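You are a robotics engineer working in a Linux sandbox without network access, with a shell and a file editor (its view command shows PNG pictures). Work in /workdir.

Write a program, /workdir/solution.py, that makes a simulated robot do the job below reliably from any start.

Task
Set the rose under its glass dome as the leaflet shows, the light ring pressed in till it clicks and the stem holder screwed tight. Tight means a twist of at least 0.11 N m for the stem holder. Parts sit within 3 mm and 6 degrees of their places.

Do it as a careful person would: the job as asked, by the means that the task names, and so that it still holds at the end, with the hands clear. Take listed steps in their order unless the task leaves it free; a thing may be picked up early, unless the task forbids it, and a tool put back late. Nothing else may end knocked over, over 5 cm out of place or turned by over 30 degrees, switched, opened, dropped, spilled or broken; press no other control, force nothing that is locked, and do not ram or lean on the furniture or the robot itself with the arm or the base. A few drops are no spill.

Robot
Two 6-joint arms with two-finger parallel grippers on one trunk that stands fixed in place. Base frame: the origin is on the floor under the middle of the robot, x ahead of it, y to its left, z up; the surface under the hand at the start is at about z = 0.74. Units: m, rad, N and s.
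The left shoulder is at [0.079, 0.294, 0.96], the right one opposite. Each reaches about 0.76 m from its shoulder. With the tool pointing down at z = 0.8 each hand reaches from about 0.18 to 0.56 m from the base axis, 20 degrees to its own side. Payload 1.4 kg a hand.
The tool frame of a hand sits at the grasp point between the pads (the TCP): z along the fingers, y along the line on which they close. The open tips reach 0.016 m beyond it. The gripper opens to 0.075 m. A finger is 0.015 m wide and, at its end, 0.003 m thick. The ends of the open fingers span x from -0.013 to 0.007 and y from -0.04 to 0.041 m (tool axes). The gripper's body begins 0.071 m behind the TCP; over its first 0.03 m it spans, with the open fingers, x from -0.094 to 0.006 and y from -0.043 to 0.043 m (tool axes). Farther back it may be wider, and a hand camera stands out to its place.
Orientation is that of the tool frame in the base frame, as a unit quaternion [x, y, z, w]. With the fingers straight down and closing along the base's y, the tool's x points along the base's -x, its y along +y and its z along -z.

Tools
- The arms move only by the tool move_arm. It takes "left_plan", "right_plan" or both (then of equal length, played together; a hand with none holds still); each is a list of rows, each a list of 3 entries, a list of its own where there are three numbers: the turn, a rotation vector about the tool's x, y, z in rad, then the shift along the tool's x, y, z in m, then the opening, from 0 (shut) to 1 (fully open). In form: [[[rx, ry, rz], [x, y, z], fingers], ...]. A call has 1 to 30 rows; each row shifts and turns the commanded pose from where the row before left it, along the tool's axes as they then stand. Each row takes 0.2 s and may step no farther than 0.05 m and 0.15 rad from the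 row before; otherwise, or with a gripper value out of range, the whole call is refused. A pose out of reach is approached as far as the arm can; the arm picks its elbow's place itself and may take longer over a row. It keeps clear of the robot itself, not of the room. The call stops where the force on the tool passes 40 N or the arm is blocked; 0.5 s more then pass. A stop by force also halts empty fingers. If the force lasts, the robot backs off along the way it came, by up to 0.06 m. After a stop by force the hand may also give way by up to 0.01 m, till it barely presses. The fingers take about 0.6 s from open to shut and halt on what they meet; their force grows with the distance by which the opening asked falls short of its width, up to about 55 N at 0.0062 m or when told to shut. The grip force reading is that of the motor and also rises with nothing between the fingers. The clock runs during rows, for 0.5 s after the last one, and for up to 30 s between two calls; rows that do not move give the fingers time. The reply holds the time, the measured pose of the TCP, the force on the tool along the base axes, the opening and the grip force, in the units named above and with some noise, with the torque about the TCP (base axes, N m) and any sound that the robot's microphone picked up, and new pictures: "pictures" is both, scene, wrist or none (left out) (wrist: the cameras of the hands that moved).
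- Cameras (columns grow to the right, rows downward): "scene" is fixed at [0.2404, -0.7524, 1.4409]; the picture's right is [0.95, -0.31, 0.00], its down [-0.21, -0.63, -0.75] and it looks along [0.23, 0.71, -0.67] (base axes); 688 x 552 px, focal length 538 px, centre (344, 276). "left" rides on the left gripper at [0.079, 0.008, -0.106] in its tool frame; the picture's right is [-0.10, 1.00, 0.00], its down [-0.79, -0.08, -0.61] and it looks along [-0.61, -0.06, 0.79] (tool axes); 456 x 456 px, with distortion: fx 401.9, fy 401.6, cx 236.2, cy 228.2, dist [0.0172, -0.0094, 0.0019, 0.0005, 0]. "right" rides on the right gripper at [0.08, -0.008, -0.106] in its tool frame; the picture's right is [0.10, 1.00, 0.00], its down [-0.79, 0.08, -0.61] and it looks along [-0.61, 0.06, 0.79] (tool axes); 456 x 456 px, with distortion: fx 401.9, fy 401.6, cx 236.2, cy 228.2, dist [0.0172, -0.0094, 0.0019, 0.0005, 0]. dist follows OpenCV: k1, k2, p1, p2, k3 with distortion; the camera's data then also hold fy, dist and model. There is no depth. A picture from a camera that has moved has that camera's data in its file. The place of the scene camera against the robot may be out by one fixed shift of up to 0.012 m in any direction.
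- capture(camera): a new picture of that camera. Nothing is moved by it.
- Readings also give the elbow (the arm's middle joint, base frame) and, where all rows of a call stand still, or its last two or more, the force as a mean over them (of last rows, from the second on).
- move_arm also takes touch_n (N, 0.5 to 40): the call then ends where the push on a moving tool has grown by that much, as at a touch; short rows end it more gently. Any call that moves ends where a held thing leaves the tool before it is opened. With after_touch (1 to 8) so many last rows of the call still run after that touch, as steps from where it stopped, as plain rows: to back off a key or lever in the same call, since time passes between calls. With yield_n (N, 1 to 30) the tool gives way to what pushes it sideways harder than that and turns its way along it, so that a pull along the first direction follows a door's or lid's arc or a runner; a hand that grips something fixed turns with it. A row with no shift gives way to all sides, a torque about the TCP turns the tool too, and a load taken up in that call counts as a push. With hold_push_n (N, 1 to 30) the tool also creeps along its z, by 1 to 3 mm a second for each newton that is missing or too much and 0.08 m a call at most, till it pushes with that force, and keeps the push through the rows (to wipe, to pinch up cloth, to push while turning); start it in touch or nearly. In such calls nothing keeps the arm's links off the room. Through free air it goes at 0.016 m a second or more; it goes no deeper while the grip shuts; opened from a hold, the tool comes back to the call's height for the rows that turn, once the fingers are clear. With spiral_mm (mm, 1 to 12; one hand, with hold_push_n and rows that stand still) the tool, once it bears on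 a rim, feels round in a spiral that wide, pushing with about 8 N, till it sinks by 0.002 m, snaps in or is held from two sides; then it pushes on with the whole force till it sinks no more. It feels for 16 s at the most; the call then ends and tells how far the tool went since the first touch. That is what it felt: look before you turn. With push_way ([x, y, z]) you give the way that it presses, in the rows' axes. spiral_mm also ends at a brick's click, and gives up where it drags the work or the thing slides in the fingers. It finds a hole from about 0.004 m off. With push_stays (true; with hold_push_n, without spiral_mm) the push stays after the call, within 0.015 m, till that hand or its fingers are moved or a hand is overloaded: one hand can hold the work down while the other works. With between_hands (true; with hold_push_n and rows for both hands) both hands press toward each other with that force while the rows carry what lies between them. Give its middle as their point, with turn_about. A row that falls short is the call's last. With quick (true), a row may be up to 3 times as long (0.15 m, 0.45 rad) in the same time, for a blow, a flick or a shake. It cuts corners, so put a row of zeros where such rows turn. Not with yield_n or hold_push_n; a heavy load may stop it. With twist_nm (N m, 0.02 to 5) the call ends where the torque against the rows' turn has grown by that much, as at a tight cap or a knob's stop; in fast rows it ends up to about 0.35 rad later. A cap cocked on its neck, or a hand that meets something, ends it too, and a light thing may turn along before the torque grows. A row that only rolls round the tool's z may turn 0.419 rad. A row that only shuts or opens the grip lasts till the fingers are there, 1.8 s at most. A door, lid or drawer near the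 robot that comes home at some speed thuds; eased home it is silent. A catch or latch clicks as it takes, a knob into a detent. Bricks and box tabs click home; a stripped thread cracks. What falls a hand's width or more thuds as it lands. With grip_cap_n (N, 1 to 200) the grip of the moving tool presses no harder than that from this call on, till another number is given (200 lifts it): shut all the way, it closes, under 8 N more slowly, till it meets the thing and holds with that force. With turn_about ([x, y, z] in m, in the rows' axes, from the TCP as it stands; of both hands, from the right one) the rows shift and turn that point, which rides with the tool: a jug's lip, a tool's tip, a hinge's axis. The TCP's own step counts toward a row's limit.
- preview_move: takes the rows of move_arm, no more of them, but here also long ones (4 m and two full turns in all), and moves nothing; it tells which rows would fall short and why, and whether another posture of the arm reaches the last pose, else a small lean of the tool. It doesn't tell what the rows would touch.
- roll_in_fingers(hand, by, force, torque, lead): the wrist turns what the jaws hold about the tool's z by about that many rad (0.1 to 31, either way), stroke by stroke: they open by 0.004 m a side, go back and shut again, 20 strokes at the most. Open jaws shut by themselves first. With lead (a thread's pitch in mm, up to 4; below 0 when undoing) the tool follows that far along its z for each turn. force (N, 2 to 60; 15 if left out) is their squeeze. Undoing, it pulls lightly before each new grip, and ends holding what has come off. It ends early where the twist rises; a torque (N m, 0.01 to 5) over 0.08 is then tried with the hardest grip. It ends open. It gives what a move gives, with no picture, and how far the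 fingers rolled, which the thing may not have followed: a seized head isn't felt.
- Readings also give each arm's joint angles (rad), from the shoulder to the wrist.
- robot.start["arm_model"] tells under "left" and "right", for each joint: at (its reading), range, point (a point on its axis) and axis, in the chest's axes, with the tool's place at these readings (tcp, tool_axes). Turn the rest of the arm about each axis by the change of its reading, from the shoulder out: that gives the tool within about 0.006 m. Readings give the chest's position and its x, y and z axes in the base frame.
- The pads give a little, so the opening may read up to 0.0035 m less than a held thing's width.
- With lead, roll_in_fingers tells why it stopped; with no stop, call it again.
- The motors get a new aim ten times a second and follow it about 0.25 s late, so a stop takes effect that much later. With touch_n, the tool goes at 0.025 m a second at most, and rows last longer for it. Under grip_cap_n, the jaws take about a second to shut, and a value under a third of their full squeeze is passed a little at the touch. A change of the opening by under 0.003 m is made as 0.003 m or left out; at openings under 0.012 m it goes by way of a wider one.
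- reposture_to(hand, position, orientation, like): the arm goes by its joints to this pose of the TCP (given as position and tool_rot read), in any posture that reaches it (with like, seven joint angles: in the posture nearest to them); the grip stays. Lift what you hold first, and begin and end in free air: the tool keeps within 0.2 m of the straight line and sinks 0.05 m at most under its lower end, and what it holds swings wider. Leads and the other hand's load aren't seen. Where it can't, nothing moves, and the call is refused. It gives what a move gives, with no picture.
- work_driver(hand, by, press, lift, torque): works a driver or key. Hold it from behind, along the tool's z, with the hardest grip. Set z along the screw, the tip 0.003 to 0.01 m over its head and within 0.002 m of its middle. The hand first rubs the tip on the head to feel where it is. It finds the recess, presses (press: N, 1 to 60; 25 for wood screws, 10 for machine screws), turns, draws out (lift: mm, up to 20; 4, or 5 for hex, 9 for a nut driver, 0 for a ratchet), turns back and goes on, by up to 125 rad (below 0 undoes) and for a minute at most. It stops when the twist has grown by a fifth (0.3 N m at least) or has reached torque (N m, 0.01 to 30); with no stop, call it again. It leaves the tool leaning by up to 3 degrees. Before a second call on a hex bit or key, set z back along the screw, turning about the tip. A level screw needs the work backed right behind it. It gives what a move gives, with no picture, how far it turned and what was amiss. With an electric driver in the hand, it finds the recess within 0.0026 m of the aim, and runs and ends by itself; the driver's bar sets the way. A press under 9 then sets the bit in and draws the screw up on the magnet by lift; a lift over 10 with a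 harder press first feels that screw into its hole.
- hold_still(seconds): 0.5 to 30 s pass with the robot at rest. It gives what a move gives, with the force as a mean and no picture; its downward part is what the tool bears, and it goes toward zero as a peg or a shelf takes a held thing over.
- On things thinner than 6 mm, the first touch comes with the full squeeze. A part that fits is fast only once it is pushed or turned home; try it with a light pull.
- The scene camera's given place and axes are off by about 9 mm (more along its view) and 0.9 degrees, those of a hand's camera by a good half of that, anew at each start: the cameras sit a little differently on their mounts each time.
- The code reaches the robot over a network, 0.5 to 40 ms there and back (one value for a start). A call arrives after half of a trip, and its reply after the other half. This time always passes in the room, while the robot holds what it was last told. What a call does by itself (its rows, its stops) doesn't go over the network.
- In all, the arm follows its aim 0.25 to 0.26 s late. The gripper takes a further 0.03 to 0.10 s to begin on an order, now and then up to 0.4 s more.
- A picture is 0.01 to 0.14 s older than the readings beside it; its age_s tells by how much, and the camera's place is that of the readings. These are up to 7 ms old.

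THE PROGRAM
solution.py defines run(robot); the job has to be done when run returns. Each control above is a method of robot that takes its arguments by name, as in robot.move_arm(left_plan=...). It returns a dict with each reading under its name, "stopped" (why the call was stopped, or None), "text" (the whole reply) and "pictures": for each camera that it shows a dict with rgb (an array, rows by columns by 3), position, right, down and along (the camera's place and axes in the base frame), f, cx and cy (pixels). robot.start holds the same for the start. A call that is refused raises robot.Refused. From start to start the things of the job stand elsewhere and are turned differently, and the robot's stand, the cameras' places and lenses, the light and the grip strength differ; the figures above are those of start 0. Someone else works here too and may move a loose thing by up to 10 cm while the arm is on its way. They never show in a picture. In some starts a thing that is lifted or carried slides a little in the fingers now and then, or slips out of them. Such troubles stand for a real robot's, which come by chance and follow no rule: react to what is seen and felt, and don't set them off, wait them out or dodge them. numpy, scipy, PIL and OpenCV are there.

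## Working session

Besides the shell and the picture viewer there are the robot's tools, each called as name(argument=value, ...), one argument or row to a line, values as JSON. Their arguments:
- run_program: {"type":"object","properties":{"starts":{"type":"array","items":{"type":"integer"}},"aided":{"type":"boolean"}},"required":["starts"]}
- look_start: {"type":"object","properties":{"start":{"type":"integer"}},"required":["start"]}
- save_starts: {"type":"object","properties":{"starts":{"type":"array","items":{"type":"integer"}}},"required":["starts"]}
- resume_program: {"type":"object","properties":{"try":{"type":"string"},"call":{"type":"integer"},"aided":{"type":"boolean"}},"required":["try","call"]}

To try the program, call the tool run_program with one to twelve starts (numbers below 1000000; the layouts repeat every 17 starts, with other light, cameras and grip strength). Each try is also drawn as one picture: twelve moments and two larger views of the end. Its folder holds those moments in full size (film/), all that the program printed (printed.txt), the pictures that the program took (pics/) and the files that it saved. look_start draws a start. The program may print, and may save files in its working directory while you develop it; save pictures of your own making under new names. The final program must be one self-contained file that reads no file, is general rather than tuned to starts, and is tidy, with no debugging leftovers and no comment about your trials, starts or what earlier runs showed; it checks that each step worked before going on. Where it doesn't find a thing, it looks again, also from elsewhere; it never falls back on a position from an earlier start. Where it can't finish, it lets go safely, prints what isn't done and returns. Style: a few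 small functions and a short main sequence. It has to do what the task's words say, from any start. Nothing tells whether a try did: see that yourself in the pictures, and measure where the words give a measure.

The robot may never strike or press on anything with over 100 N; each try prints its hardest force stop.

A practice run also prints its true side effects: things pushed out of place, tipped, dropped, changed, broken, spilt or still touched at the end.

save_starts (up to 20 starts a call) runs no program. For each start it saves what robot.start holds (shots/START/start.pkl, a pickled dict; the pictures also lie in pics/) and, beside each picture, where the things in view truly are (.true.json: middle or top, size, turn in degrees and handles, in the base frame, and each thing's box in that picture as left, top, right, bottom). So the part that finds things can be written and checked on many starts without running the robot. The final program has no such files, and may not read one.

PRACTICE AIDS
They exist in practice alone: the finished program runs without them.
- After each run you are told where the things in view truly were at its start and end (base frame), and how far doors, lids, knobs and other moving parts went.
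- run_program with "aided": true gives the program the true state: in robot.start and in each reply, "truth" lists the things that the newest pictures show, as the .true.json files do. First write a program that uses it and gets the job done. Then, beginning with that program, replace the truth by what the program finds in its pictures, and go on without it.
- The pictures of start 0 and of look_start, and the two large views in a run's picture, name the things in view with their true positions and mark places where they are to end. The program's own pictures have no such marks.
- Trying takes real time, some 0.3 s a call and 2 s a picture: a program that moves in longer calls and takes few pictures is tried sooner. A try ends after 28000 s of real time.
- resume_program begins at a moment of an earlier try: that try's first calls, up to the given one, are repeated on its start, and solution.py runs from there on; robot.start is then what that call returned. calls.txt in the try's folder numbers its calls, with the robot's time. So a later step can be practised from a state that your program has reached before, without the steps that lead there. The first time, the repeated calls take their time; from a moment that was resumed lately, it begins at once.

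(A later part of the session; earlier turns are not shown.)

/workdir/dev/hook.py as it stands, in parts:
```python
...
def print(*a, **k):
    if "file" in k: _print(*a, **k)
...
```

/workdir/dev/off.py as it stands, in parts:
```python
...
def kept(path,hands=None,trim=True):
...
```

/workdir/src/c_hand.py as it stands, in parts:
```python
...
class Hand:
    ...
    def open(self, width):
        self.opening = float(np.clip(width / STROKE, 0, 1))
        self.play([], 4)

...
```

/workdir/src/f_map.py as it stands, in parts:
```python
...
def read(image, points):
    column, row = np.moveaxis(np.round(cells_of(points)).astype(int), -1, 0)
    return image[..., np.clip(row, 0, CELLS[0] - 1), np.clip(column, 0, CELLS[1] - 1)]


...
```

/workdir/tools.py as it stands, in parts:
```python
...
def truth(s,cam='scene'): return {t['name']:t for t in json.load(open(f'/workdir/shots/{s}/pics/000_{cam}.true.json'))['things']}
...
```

```bash
cd /workdir; cat src/e_calib.py src/f_map.py src/g_bench.py; cat l s; cat dev/off.py dev/show.py
```

```text
# ---------------------------------------------------------------- calibration

TRIM_SPREAD = np.r_[radians([1, 1, 1, 4, 3, 3]), 0.02, 0.02, 0.015, 0.004, 0.004, 0.005, radians([0.3] * 3)]


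class Sighting:
    """A fitted pose in a camera's frame, with weights for how far it can be trusted."""

    def __init__(self, view, fit, radius):
        self.hand, self.q, self.seen = view.hand, view.q, inv(view.pose) @ fit.free
        ray = np.r_[inv(self.seen)[:3, 3], 0, 0, 0]
        floor = np.diag([0.0006] * 3 + [0.004] * 3) ** 2 + np.outer(ray, ray) * (norm(ray) / radius / 1500) ** 2
        self.weight = np.linalg.cholesky(inv(inv(fit.information + np.eye(6)) + floor)).T


def sight_fingers(view):
    """Note where the camera has the two fingertips."""
    view.clear[:] = 1
    shape = [("finger", tip) for tip in both_fingers(FINGERTIP, view.width)]
    fit = Fit([view], shape, view.hand.frames(view.q)[6], (5, 5, 5, 0.2, 0.2, 0.2), (30, 22, 14, 8, 5, 3, 3))
    if fit.count > 50:
        view.hand.finger_sights.append(Sighting(view, fit, 0.05))
    view.place()


def weighted_misses(errors, sightings, periods=None):
    """Shift and turn of each of some poses, weighted as its sighting says."""
    if periods is not None:
        errors = errors @ rz(-np.round(heading(errors[:, :3, 0]) / periods) * periods)
    steps = np.c_[errors[:, :3, 3], Rotation.from_matrix(errors[:, :3, :3]).as_rotvec()]
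    return np.einsum("nij,nj->ni", [sighting.weight for sighting in sightings], steps).ravel()


def calibrate(hands, places):
    """Find the trims of the hands, and the places, that best explain all sightings."""
    def misses(x):
        spots, out, priors = x[15 * len(hands):].reshape(-1, 3), [], []
        spots = at(spots[:, 0], spots[:, 1], TABLE) @ rz(spots[:, 2])
        for hand, trim in zip(hands, x[:15 * len(hands)].reshape(-1, 15)):
            pairs = [(k, s) for k, place in enumerate(places) for s in place.sightings if s.hand is hand]
            if pairs:
                index, sightings = map(list, zip(*pairs))
                seen = hand.camera(np.array([s.q for s in sightings]), trim) @ [s.seen for s in sightings]
                periods = radians([places[k].rest[1] or 1e-3 for k in index])
                out.append(weighted_misses(inv(seen) @ spots[index], sightings, periods))
            if hand.finger_sights:
                seen = CAMERA[hand.name] @ nudge(trim[9:]) @ [s.seen for s in hand.finger_sights]
                out.append(weighted_misses(inv(seen), hand.finger_sights))
            drift = hand.frames(hand.first, trim)[6] - links(hand.side, hand.first)[6]
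            priors += [trim / TRIM_SPREAD, drift[:3, 3] / 0.006]
        priors = np.concatenate(priors + [(x - start)[15 * len(hands):]])
        return np.concatenate(out + [priors]), len(priors)

    x = start = np.concatenate([hand.trim for hand in hands]
                               + [(*place.spot[:2, 3], heading(place.spot[:3, 0])) for place in places])
    for tolerance in (30, 6, 2.5):
        miss, firm = misses(x)
        slope = np.array([(misses(x + 1e-6 * e)[0] - miss) / 1e-6 for e in np.eye(len(x))]).T
        step = np.zeros(len(x))
        for _ in range(6):
            weight = 1 / (1 + ((miss + slope @ step) / tolerance) ** 2)
            weight[-firm:] = 1
            step = -np.linalg.solve(slope.T @ (slope * weight[:, None]), slope.T @ (weight * miss))
        x = x + step
    for hand, trim in zip(hands, x[:15 * len(hands)].reshape(-1, 15)):
        hand.trim = trim
    for place, (px, py, yaw) in zip(places, x[15 * len(hands):].reshape(-1, 3)):
        place.spot = at(px, py, TABLE) @ rz(yaw)


# ---------------------------------------------------------------- obstacles

CELL, CORNER, CELLS = 0.003, np.array([0.0, -0.75]), (330, 500)
GROUND = np.stack(np.meshgrid(*[CORNER[k] + CELL * np.arange(CELLS[k]) for k in (0, 1)], indexing="ij"), -1)


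def cells_of(points):
    """Column and row in the maps."""
    return ((points[..., :2] - CORNER) / CELL)[..., ::-1]


def read(image, points):
    column, row = np.moveaxis(np.round(cells_of(points)).astype(int), -1, 0)
    return image[..., np.clip(row, 0, CELLS[0] - 1), np.clip(column, 0, CELLS[1] - 1)]


def table_top(views):
    """Which cells lie on the table."""
    votes = np.zeros(CELLS)
    for view in views:
        uv = view.project(np.dstack([GROUND, np.full(CELLS, TABLE)]))
        votes += sample(view.shows("table") * view.clear, uv)
    bare = cv2.morphologyEx((votes > 0).astype(np.uint8), cv2.MORPH_OPEN, disc(4))
    _, labels, stats, _ = cv2.connectedComponentsWithStats(bare)
    top = np.zeros(CELLS, np.uint8)
    fill(top, np.argwhere(labels == 1 + stats[1:, 4].argmax())[:, ::-1], 1)
    return top


def backwards(top):
    """The way from the table's front edge to its back."""
    front = GROUND[top > 0][norm(GROUND[top > 0], axis=1).argmin()]
    return front / norm(front)


def clutter_heights(views, solids, top):
    """How high strange things stand on the table at the most, by carving away all that shows wood."""
    region = np.zeros(CELLS, np.uint8)
    fill(region, cells_of(np.vstack([GROUND[top > 0], GROUND[top > 0] + 0.3 * backwards(top)])), 1)
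    ballots = []
    for view in views:
        known = np.zeros_like(view.clear)
        for solid in solids + view.solids:
            if ((solid - view.pose[:3, 3]) @ view.pose[:3, 2]).min() > 0.02:
                fill(known, view.project(solid), 1)
        ballots.append(np.where(view.shows("wood"), -2.5, np.where(cv2.dilate(known, disc(5)), -0.01, 1)) * view.clear)
    heights, solid = np.zeros(CELLS, np.float32), cv2.erode(region, disc(3)) > 0
    levels = (0.006, 0.02, 0.035, 0.05, 0.07, 0.09, 0.12, 0.15, 0.19, 0.23, 0.28)
    for height, above in zip(levels, levels[1:]):
        points = np.c_[GROUND[solid], np.full(solid.sum(), TABLE + height)]
        solid[solid] = sum(sample(ballot, view.project(points)) for view, ballot in zip(views, ballots)) >= 0
        solid = cv2.morphologyEx(solid.astype(np.uint8), cv2.MORPH_OPEN, disc(2)) > 0
        heights[cv2.dilate(solid.astype(np.uint8), disc(1)) > 0] = TABLE + above
    return heights


class Obstacles:
    """A map of heights that tells how far points are from what stands on the table."""
    RINGS = (0, 1, 2, 3, 5, 7, 10, 14, 20, 28)

    def __init__(self, clutter, solids):
        heights = clutter.copy()
        heights[(GROUND[..., 0] < 0.163) & (np.abs(GROUND[..., 1]) < 0.43)] = 0.865
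        heights[norm(np.abs(GROUND) - shoulder(1)[:2], axis=-1) < 0.068] = 1.0
        for solid in solids:
            footprint = np.zeros(CELLS, np.uint8)
            fill(footprint, cells_of(solid), 1)
            heights = np.maximum(heights, footprint * np.float32(solid[:, 2].max()))
        layers = [heights]
        for grown in np.diff(self.RINGS):
            layers.append(cv2.dilate(layers[-1], disc(grown)))
        self.layers = np.array(layers)

    def distance(self, points):
        across = np.convolve(self.RINGS, (0.5, 0.5))[:-1] * CELL
        above = np.maximum(points[..., 2] - read(self.layers, points), 0)
        return np.minimum(np.hypot(across.reshape((-1,) + (1,) * (points.ndim - 1)), above).min(0), 0.09)


# ---------------------------------------------------------------- looking and moving about

PARKED = np.array([0.6, -0.3, 0.4, -0.1, 0, 0])

# Tool poses of the first look round: outward turn of the arm, reach, height, tilt and roll.
STATIONS = [(15, 0.25, 0.98, 5, 0), (15, 0.37, 0.98, 15, -35), (0, 0.44, 0.98, 15, -35), (-15, 0.44, 0.98, 15, -35),
            (0, 0.44, 0.98, 15, 35), (0, 0.37, 0.98, 5, 35), (-15, 0.25, 0.98, 15, 70), (-15, 0.25, 0.98, 5, 105),
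            (-30, 0.37, 0.95, 15, 35), (-60, 0.25, 0.98, 15, 70), (0, 0.37, 0.98, 5, -105), (30, 0.25, 0.95, 5, -105)]


def station(hand, outward, reach, height, tilt, roll):
    return hand.solve(at(*shoulder(hand.side)[:2], height) @ rz(radians(outward) * hand.side) @ at(reach)
                      @ pointing(radians(roll) * hand.side, radians(tilt)))[0]


def parked(hand):
    return PARKED * (hand.side, 1, 1, 1, 1, 1)


def postures_facing(hand, target, distances):
    """Joint readings at which a hand's camera has a point in sight, ahead of the fingers."""
    yaw, tilt, side, distance = combinations(around(15), radians(np.arange(-20, 51, 10)), radians([-20, 0, 20]), distances)
    facing = pointing(yaw, tilt) @ rx(side) @ CAMERA[hand.name]
    facing[:, :3, 3] = target
    q, room = hand.solve(facing @ at(0, 0.17 * distance, -distance) @ inv(CAMERA[hand.name]))
    return q[room > 0.08], distance[room > 0.08]


def gaps(hand, q, width, obstacles):
    """The free space round the fingers, and round the rest of an arm, at some joint readings."""
    centres, radii = hand.balls(q, width)
    free, height = obstacles.distance(centres), centres[..., 2] - TABLE
    free[..., :20] += 0.003
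    height[..., :4] += 0.005
    gap = np.minimum(free, height) - radii
    return gap[..., :20].min(-1), gap[..., 20:].min(-1)


def gap_to_arm(hand, points, radii=0):
    """The free space between an arm as it stands and each of some sets of points or balls."""
    centres, own = hand.balls(hand.q, hand.width)
    return ((cdist(points.reshape(-1, 3), centres) - own).min(1).reshape(points.shape[:-1]) - radii).min(-1)


def least_gap(hand, q, obstacles):
    return np.minimum(np.minimum(*gaps(hand, q, hand.width, obstacles)),
                      gap_to_arm(hand.other, *hand.balls(q, hand.width)) - 0.015)


def calibrate_hand(hand, views):
    """Calibrate a hand on the plinth, from some views and from more that it takes high above the table."""
    for view in views[1::3]:
        sight_fingers(view)
    calibrate([hand], [])
    plinth = make_things()["plinth"]
    for view in views:
        view.place()
        track(view, plinth, [], 20)
    for _ in range(3):
        q, distance = postures_facing(hand, plinth.pose[:3, 3] if plinth.places else (0.5, 0, TABLE),
                                      np.arange(0.25, 0.5, 0.03))
        centres, radii = hand.balls(q, STROKE)
        high = ((centres[..., 2] - radii).min(1) > 0.925) & (norm(centres[..., :2], axis=-1).max(1) < 0.66)
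        high &= (centres[:, :36, 0].min(1) > 0.17) & (q[:, 2] < 0.7)
        q, distance = q[high], distance[high]
        chosen, weighted = [distance.argmin()], q * (2, 1, 1, 1.5, 1.5, 1)
        for _ in range(5):
            chosen.append((cdist(weighted, weighted[chosen]).min(1) - 6 * distance).argmax())
        views += [hand.look_from(posture) for posture in sorted(q[chosen], key=lambda posture: posture[5])]
        sighted = [view for view in views[-6:] if track(view, plinth, [], 20)]
        if len(sighted) >= 4:
            calibrate([hand], [plinth.place])
            misses = [hand.camera(s.q) @ s.seen[:, 3] - plinth.pose[:, 3] for s in plinth.place.sightings]
            if np.percentile(norm(misses, axis=1), 70) < 0.005:
                return
            plinth.place.sightings, hand.trim[:9] = [], 0
    raise Trouble(f"the {hand.name} camera did not get a steady sight of the plinth")


class Bench:
    """Both hands, and all that is known about the table."""

    def __init__(self, robot):
        left, right = self.hands = Hand(robot, "left"), Hand(robot, "right")
        left.other, right.other = right, left
        self.things = make_things()
        self.plinth, self.top, self.clutter = self.things["plinth"], None, None

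    def survey(self):
        """Look over the table with each hand, calibrate both and map what stands there."""
        views = []
        for hand in self.hands:
            hand.other.follow([parked(hand.other)])
            own = [hand.look_from(station(hand, *where)) for where in STATIONS]
            calibrate_hand(hand, own)
            views += own
        for view in views:
            view.place()
        self.top = table_top(views)
        for view in views:
            self.study(view)
        calibrate(self.hands, [thing.place for thing in self.known()])
        for view in views:
            view.place()
        self.clutter = clutter_heights(views, self.solids(), self.top)

    def known(self, *without):
        return [thing for thing in self.things.values() if thing.known and thing not in without]

    def solids(self, *without):
        """All known things that no hand holds, and their stands."""
        return ([solid for thing in self.known(*without) if thing.carrier not in self.hands for solid in thing.solids()]
                + [solid for thing in self.known() for solid in thing.stand_solids()])

    def obstacles(self, *without):
        return Obstacles(self.clutter, self.solids(*without))

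    def study(self, view):
        """Bring the places of all loose things up to date; the plate stands with its face to the front."""
        for thing in self.things.values():
            if not thing.carrier:
                track(view, thing, self.known(thing))
        for place in self.things["plate"].places:
            if place.spot[:2, 1] @ backwards(self.top) < 0:
                place.spot = place.spot @ rz(np.pi)
        view.solids = self.solids()

    def travel(self, hand, goal):
        """Take an arm to some joint readings, rising and drawing back as far as things in the way ask for."""
        def corners(q):
            T = hand.frames(q)[6]
            up, back = combinations((0.03, 0.07, 0.12, 0.16), (0, 0.07, 0.14))
            raised, room = hand.solve(at(-back * np.cos(q[0]), -back * np.sin(q[0]), up) @ T)
            folded = [np.clip(q + np.multiply(k, (0, -1, 0.5, 0, 0, 0)), LOWEST + 0.1, HIGHEST - 0.1) for k in (0.3, 0.7)]
            return np.vstack([q, raised[room > 0.03], folded, np.r_[q[0], PARKED[1:]], np.r_[q[0], -0.3, -0.1, -0.1, 0, 0]])

        def way(start, end, count):
            q = np.linspace(*np.broadcast_arrays(start, end), count)
            if not heavy:
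                return q, 0
            tools = hand.frames(q)[6]
            upright = rz(heading((tools @ hand.load.offset)[..., :3, 0])) @ inv(hand.load.offset)
            upright[..., :3, 3] = tools[..., :3, 3]
            q, room = hand.solve(upright)
            return q, (room < 0.02).any(0)

        def cost(start, end, count):
            q, barred = way(start, end, count)
            gap, strain = least_gap(hand, q, obstacles) - barred, 0
            if hand.load:
                T = hand.frames(q)[6] @ hand.load.offset
                points = apply(T, hand.load.corners[::len(hand.load.corners) // 100 + 1])
                gap = np.minimum(gap, np.minimum(obstacles.distance(points), points[..., 2] - TABLE).min(-1))
                strain = (T[..., 2, 3] - TABLE).mean(0) * 6
            danger = np.maximum(1 - gap / 0.035, 0) ** 3 + 3 * (gap < 0.004)
            return norm((end - start) * (1, 1, 1, 0.6, 0.5, 0.3), axis=-1) + 4 * danger.max(0) + 8 * danger.mean(0) + strain, gap.min(0)

        obstacles, first, last, heavy = self.obstacles(), corners(hand.q), corners(goal), hand.load and hand.load.name in HEAVY
        (out, _), (over, gap), (down, _) = cost(hand.q, first, 8), cost(first[:, None], last, 30), cost(last, goal, 8)
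        i, j = np.unravel_index((0.4 * out[:, None] + over + 0.4 * down).argmin(), over.shape)
        if gap[i, j] <= 0:
            raise Trouble(f"no free way for the {hand.name} arm")
        for start, end in pairwise([hand.q] + [first[i]] * int(i > 0) + [last[j]] + [goal] * int(j > 0)):
            hand.follow(way(start, end, 2 + int(heavy and np.abs(end - start).sum() / 0.1 or 0))[0][1:], 0.02 if hand.load else 0.035)

    def park(self, hand):
        if np.abs(hand.q - parked(hand)).max() > 0.1:
            self.travel(hand, parked(hand))

    def viewpoint(self, hand, target, distance, shun=(), elevation=0.8):
        """Joint readings with a free sight of a point, from another side than the cameras at `shun`."""
        obstacles, (q, far) = self.obstacles(), postures_facing(hand, target, distance + np.arange(0, 0.2, 0.035))
        cameras = hand.camera(q)
        way = (cameras[:, :3, 3] - target) / norm(cameras[:, :3, 3] - target, axis=1, keepdims=True)
        sight = target + way[:, None] * np.linspace(0.05, distance, 12)[:, None]
        score = 60 * (np.minimum(gap_to_arm(hand.other, sight), 0.025) + np.minimum(obstacles.distance(sight).min(1), 0.01)) - 4 * far
        score -= np.abs(np.arcsin(way[:, 2]) - elevation) + 0.1 * np.abs(q[:, 4:]).sum(1) + 0.7 * np.abs(cameras[:, 2, 0])
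        for eye in shun:
            score -= 1.5 * (way @ (eye - target) / norm(eye - target)) ** 4
        free = (least_gap(hand, q, obstacles) > 0.03) & (gap_to_arm(hand.other, *hand.balls(q, hand.width)) > 0.075)
        if not free.any():
            raise Trouble(f"no viewpoint for the {hand.name} camera")
        return q[free][score[free].argmax()]

    def look_at(self, hand, target, distance=0.24, **wishes):
        self.travel(hand, self.viewpoint(hand, target, distance, **wishes))
        return hand.look()

    def find(self, thing):
        """Search the table for a thing, from changing sides, beginning where it was last seen."""
        spots = GROUND[25::50, 25::50][self.top[25::50, 25::50] > 0]
        spots = spots[cdist(spots, [shoulder(1)[:2], shoulder(-1)[:2]]).min(1) < 0.72]
        last, eyes = thing.last_seen[:2, 3], []
        for k, spot in enumerate([last] * 3 + sorted(spots, key=lambda spot: norm(spot - last))):
            if thing.known:
                return
            spot = thing.pose[:2, 3] if thing.places and k % 3 else spot
            hand = self.hands[int(spot[1] < 0.15 * (-1) ** k)]
            with suppress(Trouble):
                self.park(hand.other)
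                view = self.look_at(hand, np.r_[spot, TABLE], 0.27, shun=eyes[-3:], elevation=1.0)
                eyes.append(view.pose[:3, 3])
                self.study(view)
        if not thing.known:
            raise Trouble(f"the {thing.name} is nowhere to be seen")


#!/bin/sh
# usage: ./l run [lines]
cat /workdir/runs/$1*/log.txt | sed 's/array//g; s/np.float64//g; s/[][(),'"'"']//g; s/\. / /g' | tr -s ' ' | cut -c1-${3:-200} | tail -${2:-40}
#!/bin/sh
# usage: ./s run  -> overview of all starts
for d in /workdir/runs/$1*; do echo "== $(basename $d)"; grep -a "AGAIN\|TROUBLE\|END\|Error\|!!\|File " $d/log.txt | grep -av "'snap'" | sed 's/array//g; s/np.float64//g; s/[][(),'"'"']//g; s/T://g' | tr -s ' ' | cut -c1-${2:-210} | awk '{k=$0; sub(/^[0-9]+ [0-9]+s /,"",k); if(k!=p)print; p=k}'; done
"""Offline helpers: exec the sources, rebuild kept views."""
import sys,glob,pickle,time; sys.path.insert(0,'/workdir')
exec(''.join(open(f).read() for f in sorted(glob.glob('/workdir/src/*.py'))))
from tools import load,truth,save,sheet,zoom
np.set_printoptions(precision=2,suppress=True,linewidth=180)
class FakeRobot:
    def __init__(s,start=0): s.start=load(start%17)
def pair(r):
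    H={n:Hand(r,n) for n in('left','right')}; H['left'].other,H['right'].other=H['right'],H['left']; return H
def kept(path,hands=None,trim=True):
    o=pickle.load(open(path,'rb'))
    hands=hands or pair(FakeRobot()); h=hands[o['name']]
    h.other.q,h.other.width=o.get('other',(np.array([.6*h.other.side,-.3,.4,-.1,0,0]),.075))
    if trim and 'other_trim' in o: h.other.trim=o['other_trim'].copy()
    h.q,h.width=o['q'],o['width']
    if trim: h.trim=o['trim'].copy()
    v=View(h,o['picture']); v.raw=o['picture']['rgb']; v.truth=o['truth']; v.o=o
    return v
def mm(T):
    v=step_of(T); return np.r_[v[:3]*1e3,np.degrees(v[3:])]
def crop(v,centre,half,k,draw=(),flip=True):
    """Zoomed crop round a world point; draw: list of (pixels, colour)."""
    c=np.round(v.project(np.array(centre,float))).astype(int) if len(centre)==3 else np.array(centre)
    M=np.array([[k,0,-(c[0]-half)*k],[0,k,-(c[1]-half)*k]],float)
    im=cv2.warpAffine(v.raw,M,(int(2*half*k),int(2*half*k)),flags=cv2.INTER_CUBIC)
    for uv,col in draw:
        for p in np.atleast_2d(uv)@M[:,:2].T+M[:,2]:
            if np.abs(p).max()<5000: cv2.circle(im,(int(round(p[0])),int(round(p[1]))),1,col,-1 if k>3 else 0)
    return np.ascontiguousarray(im[::-1,::-1]) if flip else im
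def overlay(v,T,shape,reach=3):
    pts,n,tg,ok,_=match_shape(v,T,shape,reach); uv=v.project(apply(T,pts))
    return [(uv[ok],(0,255,255)),(uv[~ok],(255,0,255))]
def survey(s,run='007'):
    d=f'/workdir/runs/{run}_start{s}'; T,start=pickle.load(open(d+'/truth.pkl','rb')); trims,place=pickle.load(open(d+'/trim.pkl','rb'))
    r=FakeRobot(); r.start=start; hands=pair(r)
    for n in hands: hands[n].trim=trims[n]
    fs=[f for p in ('sl','cl','sr','cr') for f in sorted(glob.glob(d+f'/{p}[0-9].pkl'))]
    return [kept(f,hands,False) for f in fs],T,np.r_[np.array(place[:2])-T['marble plinth']['centre'][:2],0]
def best_views(vs,P,n=3):
    """Views that show the points clear of the fingers, nearest first."""
    out=[]
    for v in vs:
        uv=v.project(P)
        if v.sees(uv).all(): out.append((norm(v.pose[:3,3]-P.mean(0)),v))
    return [v for d,v in sorted(out,key=lambda x:x[0])[:n]]
_h=open('/workdir/dev/hook.py').read()
exec(_h[_h.index('TRUE ='):_h.index('SPY = [None]')]); exec(_h[_h.index('def thaw'):_h.index('def report')])
def views_of(run,bench=None,last=9999):
    """All kept views of a run; with a bench, under its trims."""
    fs=[f for f in sorted(glob.glob(f'/workdir/runs/{run}/v0*.pkl')+glob.glob(f'/workdir/runs/{run}/v[1-9]*.pkl')) if int(f[-8:-4])<=last]; out=[]
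    for f in fs:
        H=pair(FakeRobot())
        if bench:
            for h in bench.hands: H[h.name].trim=h.trim
        v=kept(f,H,not bench); v.n=int(f[-8:-4]); out.append(v)
    return out
"""show.py run n[:what] ... -> tmp/a.png with the fitted outlines"""
exec(open('/workdir/dev/off.py').read())
run=sys.argv[1]; ims=[]; things=make_things(); args=sys.argv[2:]; half,k,cols=120,1.4,4
if args[0].startswith('@'): half,k,cols=eval(args.pop(0)[1:])
for a in args:
    n,*what=a.split(':'); v=kept(f'/workdir/runs/{run}/v{int(n):04d}.pkl'); draw=[]; c=(228,228)
    for w in what:
        bare=w.endswith('-'); w=w.rstrip('-')
        T,v.pose=pickle.load(open(f'/workdir/runs/{run}/f{int(n):04d}_{w}.pkl','rb'))
        if not bare: draw+=overlay(v,T,things[w].shape)
        c=np.round(v.project(apply(T,things[w].corners.mean(0)))).astype(int)
    ims.append(crop(v,c,half if what else 228,k if what else k*half/228,draw))
save('/workdir/tmp/a.png',sheet(ims,cols))
```

```bash
cd /workdir; ./s 025; ./l 025_start4 75 170
```

```text
== 025_start1
320 502s AGAIN the holder is not in the fingers
765 1058s AGAIN the sprig did not go in
781 1082s AGAIN the sprig is not where it should be
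788 1102s !! move_arm stopped in row 4 left hand: the held thing left the tool; the commanded pose is now the measured one {} 
788 1102s AGAIN stopped in row 4 left hand: the held thing left the tool; the commanded pose is now the measured one
846 1188s AGAIN the sprig did not go in
862 1215s AGAIN the sprig is not where it should be
938 1304s AGAIN the sprig did not go in
953 1328s AGAIN the sprig is not where it should be
970 1354s TROUBLE the sprig could not be put in its place
1001 1395s END ring=-00 y249 t0 z24-37 moss=10 y321 t0 z24-48 holder=-00 y17 t0 z48-82 sprig=-30864 y89 t0 z0-15 rose=44286 y199 t90 z0-43 dome=42182 y34 t0 z0-165 plate=220260 y28 t0 z12-39
== 025_start2
409 549s AGAIN the holder is not where it was seen
1036 1364s AGAIN no way to move the plate
1052 1386s TROUBLE the plate could not be put in its place
1057 1403s END ring=00 y237 t0 z24-37 moss=00 y252 t0 z24-48 holder=00 y41 t0 z48-82 sprig=1-1 y1 t0 z59-74 rose=-21 y287 t4 z60-149 dome=-11 y190 t0 z21-186 plate=-60272 y150 t0 z12-39
== 025_start3
288 420s AGAIN no way to move the holder
304 461s TROUBLE the holder could not be put in its place
309 476s END ring=-00 y175 t0 z24-37 moss=-00 y21 t0 z24-48 holder=-149240 y31 t105 z-6-28 sprig=-17524 y316 t0 z0-15 rose=262-116 y189 t90 z0-43 dome=351115 y178 t0 z0-165 plate=228102 y31 t0 z12-39
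== 025_start4
986 1269s AGAIN the dome did not go in
1194 1540s END ring=00 y340 t0 z24-37 moss=-11 y14 t0 z24-48 holder=00 y25 t0 z48-82 sprig=00 y10 t0 z59-74 rose=-3-2 y131 t5 z60-149 dome=-11 y171 t0 z21-186 plate=-0-56 y0 t0 z29-56
743 1020s v743 r rose part: -3.1 -2 2.2 0 2.3 0.3 n=86 s=0.66 w=0.68
743 1020s miss -3.2 -1.9 40.2 -0.3 2.4 0.4 T:-1-2 y135 t2 z100-186
755 1028s entry -0.1 0.1 20.4 0.2 -0.2 0.3
782 1049s down 13.1 -1.6 1.8 0.2 -4.7 -0.6 -5.6 0.9 6.6
786 1053s v786 l plinth: 0 0 0 -0 -0 0 n=0 s=0.00 w=0.00
790 1060s v790 r plinth: 1.2 -0.9 1.4 0.1 -0 0.1 n=203 s=0.59 w=0.78
793 1067s v793 r plinth: 3.7 -0.6 3.6 0.5 0 -0.1 n=133 s=0.33 w=0.75
796 1075s v796 r plinth: 2.9 -0.3 2.7 0.2 -0.2 0.1 n=142 s=0.42 w=0.79
796 1075s v790 r rose part: 0.5 -0.5 -1 -1.1 -2.7 0.1 n=55 s=0.49 w=0.59
796 1075s v796 r rose part: 0.5 -0.5 -1 -1.1 -2.7 0.1 n=55 s=0.49 w=0.59
796 1075s SAT rose 0.7 0 -1 0.1 -2.9 45.1 True T:-2-2 y132 t5 z60-149
796 1075s frozen rose
796 1075s plan dome left 70.0 0.47 0.3 True
806 1098s v806 l dome: -3 5 1.4 -0.3 0.2 2.1 n=101 s=0.60 w=0.47
825 1114s grip dome w 21.2 F 52.8 off -1.9 0 -1.2 0 0.5 0.1
829 1118s plan dome left 70.0 0.47 0.3 True
833 1128s v833 l dome in hand: 15.2 -3.2 -3.3 -0.9 -3.9 -0.9 n=51 s=0.35 w=0.44
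873 1157s v873 l plinth: 0 0 0 -0 -0 0 n=0 s=0.00 w=0.00
877 1168s v877 r plinth: 0.9 0.6 2.2 0.3 -0 0.1 n=193 s=0.47 w=0.82
880 1174s v880 r plinth: 2.1 -1.1 1.3 0.1 0 -0.1 n=167 s=0.45 w=0.82
880 1174s v877 r dome part: 3.9 -1.8 -1.5 1.7 -2.4 -0.3 n=112 s=0.46 w=0.44
880 1174s v880 r dome part: 3.9 -1.8 -1.5 1.7 -2.4 -0.3 n=112 s=0.46 w=0.44
880 1174s miss 3.5 -1.6 60.9 1.8 -2.4 -0.2 T:2-2 y170 t1 z81-249
904 1191s v904 l plinth: 0 0 0 -0 -0 0 n=0 s=0.00 w=0.00
908 1200s v908 r plinth: 1.9 -1 2.9 0.2 0.1 0 n=213 s=0.58 w=0.79
912 1209s v912 r plinth: 5.2 -2 1.4 0 0.1 -0.4 n=122 s=0.35 w=0.72
915 1218s v915 r plinth: 1.8 0.3 3.3 0.3 -0.1 -0.1 n=110 s=0.30 w=0.73
915 1218s v908 r dome part: -2.5 -18.1 -0.1 -4.6 1.4 0.9 n=89 s=0.61 w=0.54
915 1218s miss -6.9 -18.7 15.8 -4.9 3 0.7 T:-3-0 y171 t3 z33-204
964 1254s entry 22.5 0.3 7.5 0.3 -7.7 -0.1
986 1269s down 54.1 1.6 10.5 0.4 -15.1 0 -4.3 -1.3 12.9
986 1269s AGAIN the dome did not go in
992 1276s plan dome left 70.0 0.47 0.3 True
999 1299s v999 l dome in hand: 12.2 22.8 1 7.2 -7.5 -1 n=40 s=0.25 w=0.45
1037 1326s v1037 l plinth: 0 0 0 -0 -0 0 n=0 s=0.00 w=0.00
1040 1336s v1040 r plinth: 2 -0.4 2.2 0.2 0.2 -0 n=214 s=0.47 w=0.82
1042 1340s v1042 r plinth: 3.5 -0.4 3.1 0.5 -0 -0.2 n=138 s=0.34 w=0.80
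1046 1350s v1046 r plinth: 3.5 -0.3 3.3 0.2 0 0.1 n=135 s=0.44 w=0.77
1046 1350s v1040 r dome part: -8.1 16.2 -1.2 3.1 3 -1.4 n=161 s=0.55 w=0.54
1046 1350s v1046 r dome part: -8.1 16.2 -1.2 3.1 3 -1.4 n=161 s=0.55 w=0.54
1046 1350s miss -9.6 16.4 62.1 3.1 3.1 -1.1 T:-144 y169 t4 z78-252
1069 1367s v1069 l plinth: 0 0 0 -0 -0 0 n=0 s=0.00 w=0.00
1071 1373s v1071 r plinth: 1.9 -0.8 2 0.3 0.1 0.1 n=185 s=0.45 w=0.81
1074 1379s v1074 r plinth: 2 -0.8 1.5 0.1 -0 -0 n=154 s=0.46 w=0.79
1074 1379s v1071 r dome part: 0.5 -0.3 -1.8 -1 1.2 0.2 n=258 s=0.66 w=0.73
1074 1379s v1074 r dome part: 0.5 -0.3 -1.8 -1 1.2 0.2 n=258 s=0.66 w=0.73
1074 1379s miss 0.6 0.2 14.2 -1 1 0.2 T:-11 y170 t0 z35-200
1086 1387s entry 2.2 -1.6 5 -0.4 -0.9 0.2
1096 1395s down 7.6 -1.3 0.7 -0.2 -2 0.3 -1.1 0.4 1.1
1100 1399s v1100 l plinth: 0 0 0 -0 -0 0 n=0 s=0.00 w=0.00
1103 1406s v1103 r plinth: 3.1 0.2 2.4 0.4 0.1 -0.3 n=94 s=0.24 w=0.75
1106 1414s v1106 r plinth: 1.8 -0.8 3 0.1 -0.1 -0.1 n=150 s=0.45 w=0.80
1109 1422s v1109 r plinth: 4.4 0.2 3.3 0.5 0.2 -0.2 n=147 s=0.38 w=0.76
1109 1422s v1106 r dome part: -1.4 -1.8 -0.8 0 0 0.1 n=148 s=0.67 w=0.85
1109 1422s SAT dome 0.4 -2.2 -0.8 -0 0 45.1 True T:00 y170 t0 z21-186
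1109 1422s frozen dome
1109 1422s plan plate right 54.0 0.43 0.26 True
1119 1451s v1119 r plate: 2 2.4 -0.9 0.1 0.1 0.4 n=209 s=0.86 w=0.71
1135 1466s grip plate w 39.2 F 13.5 off 0.7 0 -0.5 -0.1 -0.1 -0 
1137 1469s plan plate right 54.0 0.43 0.26 True
1140 1479s v1140 r plate in hand: 1.7 1.8 -7.8 0.7 -0.6 -0.9 n=53 s=0.42 w=0.89
1155 1490s v1155 r plinth: 0.5 -0.8 2.8 0.2 0.3 -0.1 n=233 s=0.50 w=0.66
1158 1496s v1158 l plinth: -0.7 -0.4 -4.5 -0.2 0.1 -0.3 n=168 s=0.52 w=0.79
1158 1496s v1155 r plate part: 0.1 -0.4 4.9 -0.5 -0.2 2.3 n=67 s=0.53 w=0.73
1158 1496s v1158 l plate part: 0.1 -0.4 4.9 -0.5 -0.2 2.3 n=67 s=0.53 w=0.73
1158 1496s miss -1 -1 25.4 -0.8 -1 2.7 T:-2-58 y2 t2 z55-83
1172 1507s entry -0.8 0.5 6.5 0.4 0.2 -0.2
1181 1513s down -0.2 4.8 2.9 1.7 0.3 -0.5 -6.7 -9.4 8.9
1185 1517s v1185 r plinth: 2.6 -1.6 1.8 -0.1 -0 -0.1 n=172 s=0.46 w=0.51
1189 1523s v1189 l plinth: -2.3 1.6 -5.6 -0.2 0 0.6 n=159 s=0.49 w=0.72
1189 1523s v1185 r plate part: 0.5 0.7 -1.3 0 0 2.7 n=80 s=0.44 w=0.99
1189 1523s v1189 l plate part: 0.5 0.7 -1.3 0 0 2.7 n=80 s=0.44 w=0.99
1189 1523s SAT plate -0.1 0.9 -1.3 -0 -0 2.7 True T:-0-56 y0 t0 z29-56
1189 1523s frozen plate
1194 1540s END ring=T:00 y340 t0 z24-37 moss=T:-11 y14 t0 z24-48 holder=T:00 y25 t0 z48-82 sprig=T:00 y10 t0 z59-74 rose=T:-3-2 y131 t5 z60-149 dome=T:-11 y171 t0 z21-186
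```

```bash
cd /workdir; awk '$1>=744 && $1<=783' runs/025_start4/trace.txt | sed 's/[][]//g' | tr -s ' ' ; echo; awk '$1>=916 && $1<=986' runs/025_start4/trace.txt | sed 's/[][]//g' | tr -s ' ' | awk 'NR%3==0'
```

```text
746 3.0 -0.3 0.2 14.3 0.1 0.2 0.3 0.1 0.4 0.9
747 3.0 0.3 0.5 10.9 0.1 0. 0.3 -0.1 0.1 0.4
748 2.7 0.6 0.5 8.7 0.1 -0.1 0.3 0.4 -0.5 1. 
749 2.2 0.8 0.7 6.8 0.1 -0.1 0.3 0.2 0.3 -0.5
750 1.7 0.5 -0.4 6.1 0.1 -0.1 0.1 -0.2 -1. 0.6
751 1.5 0.1 0.5 4.1 0.1 -0.1 0.3 0. -0.9 0.3
752 1.0 0.3 -0.5 2.9 0.2 -0.1 0.2 -0.3 -0.3 1.2
753 1.0 0.5 -0.1 1.8 0.2 -0.1 0.2 -0.2 -0.6 0.1
754 1.0 -0.5 0.8 1.2 0.1 -0.1 0.3 -0.6 -0.6 1.2
755 1.0 -0.3 -0.1 0.4 0.1 -0.2 0.3 0.2 -0.1 0.1
756 3.0 -0.4 -0. 17.1 0.1 -0.3 0.2 1.1 -0.7 1. 
757 3.0 -0.5 -0.7 13.7 0.1 -0.1 -0. 0.4 -0.4 1.4
758 3.0 -0.3 -0. 10.2 0.1 0. 0.1 -0.1 -0.5 1.2
759 2.6 -0. -1.4 8. 0.1 -0.1 -0. -0.6 0. 1.3
760 2.0 0. -0.9 5.1 0.1 -0.1 -0. 1. -0.6 0.1
761 1.3 0. -1.6 4.5 0.1 -0.2 -0. 0.4 0.4 0.7
762 1.1 -0.1 -0.8 3.5 0.2 -0.1 0.1 -1. 0.1 1.1
763 1.0 -0.6 -0.8 3.5 0.1 -0.6 -0. 0.3 0.4 1.3
764 1.0 0. -0.4 3.3 0. -0.7 0.1 -0.8 -1.2 2.3
765 1.0 0.4 -1.5 3.4 0. -1. -0.1 -0.6 -0.1 1.9
766 1.0 1. -0.4 3.1 0.1 -1.2 0.1 -0.3 -0.2 2.1
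767 1.0 1.5 -0.4 3.1 0.1 -1.6 0.1 -1.4 0.1 2.7
768 1.0 2.1 -1. 3.2 0.1 -1.7 0.1 -1.6 -0.2 2.9
769 1.0 2.7 -1.4 3.2 0.1 -1.9 -0.1 -1.6 0.2 4.1
770 1.0 3. -1.2 3. 0. -2.1 0. -2.3 0.1 3. 
771 1.0 3.6 -1. 2.8 0.1 -2.5 0.1 -1.7 0.5 4.1
772 1.0 3.9 -1.1 2.7 0. -2.6 0. -1.1 -0.7 4.3
773 1.0 4.3 -1.2 2.5 0. -2.8 0. -2.7 -0.3 4.4
774 1.0 5.2 -1.4 2.6 0. -3.2 0. -1.6 -0.2 4.9
775 1.0 5.3 -1.4 2.6 0. -3.2 0. -2.5 -0.5 4.2
776 1.0 6.1 -1.7 2.2 -0. -3.5 -0. -3. -0.1 5.2
777 1.0 6.1 -0.8 1.3 0.1 -3.8 -0.1 -1.6 -0.4 4.1
778 1.0 6.4 -1.1 1.2 0.1 -3.9 -0.1 -2.8 0.1 3.2
779 1.0 6.8 -0.3 1.5 -0.1 -3.9 -0.4 -3.8 -0.9 4.3
780 1.0 7.2 -2.5 1.2 -0. -4.1 -0.6 -6.3 0.1 5.5
781 1.0 7.3 -1.5 0.8 0. -4.3 -0.5 -7.1 -0.3 6.8
782 1.0 7.8 -2. 0.7 0. -4.7 -0.6 -5.6 0.9 6.6

927 1.3 -0.4 0.5 3.7 0.2 -0.6 -0.3 -0.3 -1.5 -1.8
930 1.0 0.7 -0.1 2.9 0.1 -1.1 -0.4 -0.5 -1. 0.2
933 1.0 0.7 0.4 2.6 0.1 -1.7 -0.3 -1.4 -1. 1.6
936 1.0 0.6 -0.2 2.6 0.1 -2.3 -0.3 -1.2 -1. 2. 
939 0.3 1.4 0.2 2.3 0. -2.9 -0.2 -1.4 -0.8 3. 
942 1.0 0.6 0.3 2.1 -0. -3.3 -0.2 -1.2 -0.8 3. 
945 1.0 1.3 -0.6 2.1 0. -4.1 -0.2 -1.6 -0.5 3.7
948 0.3 0.8 0.3 1.8 0.1 -4.7 -0. -0.7 -0.5 4.4
951 1.0 0.1 0.5 1.6 -0. -5.3 -0.1 -1.7 -1.2 4.6
954 1.0 1.8 0.4 1.3 0. -5.9 0. -1. 0.3 5.2
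957 1.0 0.9 -0.3 1.5 0.1 -6.2 0. -0.4 0.4 4.5
960 0.3 0.4 -0.6 1.5 0.1 -7. -0.1 1.3 0.1 4.3
963 1.0 0.3 -0.8 1.1 0. -7.6 -0.1 -1.5 0.8 6.2
966 1.5 2.7 0.2 5.9 0.1 -8.5 0.1 -2. 0.3 7.3
969 1.5 4.7 0.8 5.9 -0. -9.7 0.2 -2.7 -0.6 8.5
972 1.4 6.1 0.5 5.6 -0.1 -10.7 0.2 -4.2 -0.5 9.6
975 1.5 7.9 0.3 5.9 -0.1 -11.7 0.1 -3.8 -0.2 10.7
978 1.4 9.1 0.5 5.7 -0.1 -12.7 0.1 -4.4 -0.4 11.4
981 1.3 10.3 0.4 5.4 -0.2 -13.5 0.2 -4.2 -0.9 12.1
984 1.3 11.5 -0.3 5. -0.2 -14.4 0. -5. -0.2 11.6
```

```bash
cd /workdir; python dev/show.py 025_start4 @150,1.5,3 833:dome 877:dome 880:dome 908:dome 1071:dome 1074:dome && echo ok
```

```text
ok
```

View /workdir/tmp/a.png

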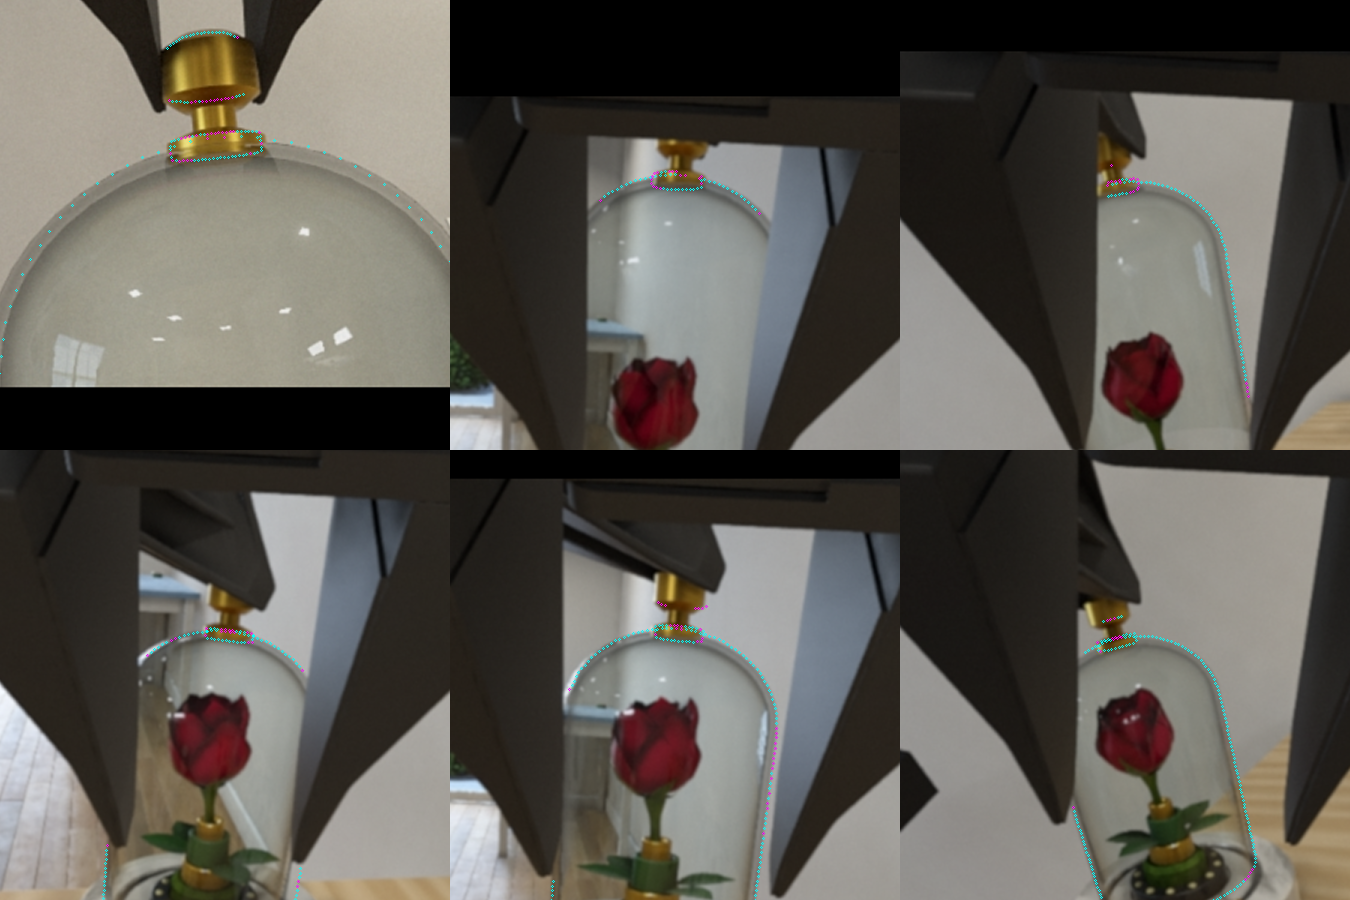

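```bash
cd /workdir; grep -a -n "sprig\|miss\|entry\|down" runs/025_start1/log.txt | sed 's/array//g; s/np.float64//g; s/[][(),'"'"']//g; s/\. / /g' | tr -s ' ' | cut -d: -f2- | awk '$1>=640 && $1<=850' | cut -c1-150; awk '$1>=738 && $1<=766' runs/025_start1/trace.txt | sed 's/[][]//g' | tr -s ' '
```

```text
680 966s plan sprig left 35.0 0.39 -0.1 True
699 994s v699 l sprig: 0.7 -0.3 -0.3 -0.2 0.1 0.3 n=158 s=0.88 w=0.99
723 1016s grip sprig w 17.2 F 6.3 off 1.7 -0 -2.7 0 -0.2 -0.1
726 1019s plan sprig left 35.0 0.39 -0.1 True
730 1027s v730 l sprig in hand: 0.1 0.4 -1.6 0 0 1 n=98 s=0.81 w=0.76
739 1038s v736 l sprig part: -0 -0.2 0.4 0 0 -0.4 n=143 s=0.84 w=0.75
739 1038s v739 r sprig part: -0 -0.2 0.4 0 0 -0.4 n=143 s=0.84 w=0.75
739 1038s miss -2.1 0.8 40.4 -0.3 0.7 -0.9 T:-10 y357 t2 z98-117
752 1048s entry -0.1 0.7 22.3 0.7 -0.2 -0.4
765 1058s down 8.8 0.7 3.4 0.5 -2.5 -0.3 -1 -0.3 9.7
765 1058s AGAIN the sprig did not go in
768 1062s plan sprig left 35.0 0.39 -0.11 True
774 1073s v774 l sprig in hand: -1 -2.7 7.7 0 0 0.7 n=6 s=0.06 w=0.62
781 1082s v778 l sprig part: 1.3 11.3 -5.7 0 0 -6.4 n=29 s=0.12 w=0.92
781 1082s v781 r sprig part: 1.3 11.3 -5.7 0 0 -6.4 n=29 s=0.12 w=0.92
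781 1082s AGAIN the sprig is not where it should be
795 1120s plan sprig left 25.0 0.39 -0.1 True
802 1138s v802 l sprig: 0.9 -0.5 -3.7 -0.2 0.2 0.7 n=192 s=0.95 w=1.00
817 1153s grip sprig w 17.9 F 4.0 off 3 0 -1.2 -0.2 0.1 0.3
818 1155s plan sprig left 25.0 0.39 -0.1 True
822 1164s v822 l sprig in hand: -0.3 -0.9 1.2 0 0 4.2 n=100 s=0.72 w=0.73
829 1175s v826 l sprig part: 0.1 0.4 0.3 0 0 -0.1 n=134 s=0.63 w=0.75
829 1175s v829 r sprig part: 0.1 0.4 0.3 0 0 -0.1 n=134 s=0.63 w=0.75
829 1175s miss -0.1 0.7 38.6 -0.1 0.1 0.8 T:10 y0 t1 z97-114
841 1184s entry -0.2 -0.4 22.2 -0.2 -0.3 -0.2
846 1188s down 0.6 -0.4 14.9 0.1 -0.8 -0.3 -3.1 3.8 9.1
846 1188s AGAIN the sprig did not go in
848 1192s plan sprig left 25.0 0.39 -0.1 True
742 3.0 -0.6 0.3 12.7 -0.2 -0.2 -0.4 2. -3. -0.3
743 3.0 0.1 -0.3 12. -0.4 -0.5 -0.3 1.7 -1. -0.6
744 3.0 0.1 -0.4 8.6 -0.4 -0.5 -0.4 1.6 -1.7 0.1
745 2.1 -0.8 0.6 5.6 -0.3 -0.4 -0.2 1.8 -1.7 0.9
746 1.4 -0.5 0.3 5.4 -0.3 -0.4 -0.3 -0.3 0.8 0.2
747 1.4 0.3 0. 5.2 -0.4 -0.6 -0.3 -0.7 1. -0.4
748 1.3 0.5 -0.1 3.9 -0.5 -0.5 -0.3 1.1 -0.9 -0.2
749 1.0 -0.1 0.8 1.6 -0.3 -0.4 -0.2 1.7 -1.3 1.1
750 1.0 -0.5 0.1 1.2 -0.5 -0.4 -0.4 -1. 1.6 -0.1
751 1.0 0.6 0.2 1. -0.5 -0.5 -0.3 -1.5 1. 0.1
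752 1.0 0.5 -0.2 0.3 -0.5 -0.5 -0.4 0.2 0.4 0.7
753 3.0 -0.5 -1.1 21.3 -0.8 -0.3 -0.4 1.6 -0.1 4. 
754 3.0 -0.2 -0.8 20.2 -1. -0.2 -0.4 -0.8 0.4 3.7
755 3.0 -1.3 -2.5 18.9 -1.1 -0. -0.4 -1.6 1. 3.9
756 3.0 -1.7 -3.8 16.5 -1.7 0.4 -0.3 -0.3 0.3 5. 
757 3.0 -2.3 -4.7 13.8 -1.8 0.5 -0.4 -0.5 -0.3 4.7
758 3.0 -2.1 -5.3 8.1 -2. 0.4 -0.2 -0.4 -0.8 4.6
759 2.0 -2. -5.3 7.6 -2.1 0.4 -0.1 -3.2 2.6 4.9
760 1.9 -2. -5.6 6.6 -2.3 0.5 -0.2 0. -0.4 6.1
761 1.7 -2.7 -6.4 6.1 -2.3 0.6 -0.3 -1.7 0.6 5.4
762 1.5 -2.4 -6.3 5.4 -2.3 0.7 -0.2 -0.8 -0.1 7.6
763 1.3 -2.6 -6.5 4.2 -2.5 0.7 -0.3 -0.7 0.3 8.8
764 1.0 -2.9 -6.7 3.7 -2.5 0.7 -0.3 -0.2 0.7 8.9
765 1.0 -3.4 -7.1 3.3 -2.4 0.7 -0.3 -1. -0.3 9.7
```

```bash
cd /workdir; python dev/show.py 025_start1 @90,2.4,3 736:sprig 739:sprig 826:sprig 829:sprig 730:sprig- 802:sprig- && python - <<'E'
exec(open('/workdir/dev/off.py').read())
v=kept('/workdir/runs/025_start1/v0739.pkl')
for k in ('leaf sprig','marble plinth','stem holder'): print(v.truth[k])
E
```

```text
{'name': 'leaf sprig', 'centre': [0.394, -0.098, 0.847], 'size': [0.07, 0.038, 0.015], 'yaw': -122.0, 'tilt': 2, 'foot_top_z': [0.838, 0.857]}
{'name': 'marble plinth', 'centre': [0.393, -0.099, 0.767], 'size': [0.136, 0.136, 0.054], 'yaw': -119.0, 'tilt': 0, 'foot_top_z': [0.74, 0.793]}
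{'name': 'stem holder', 'centre': [0.393, -0.099, 0.805], 'size': [0.026, 0.026, 0.034], 'yaw': -102.0, 'tilt': 0, 'foot_top_z': [0.788, 0.822]}
```

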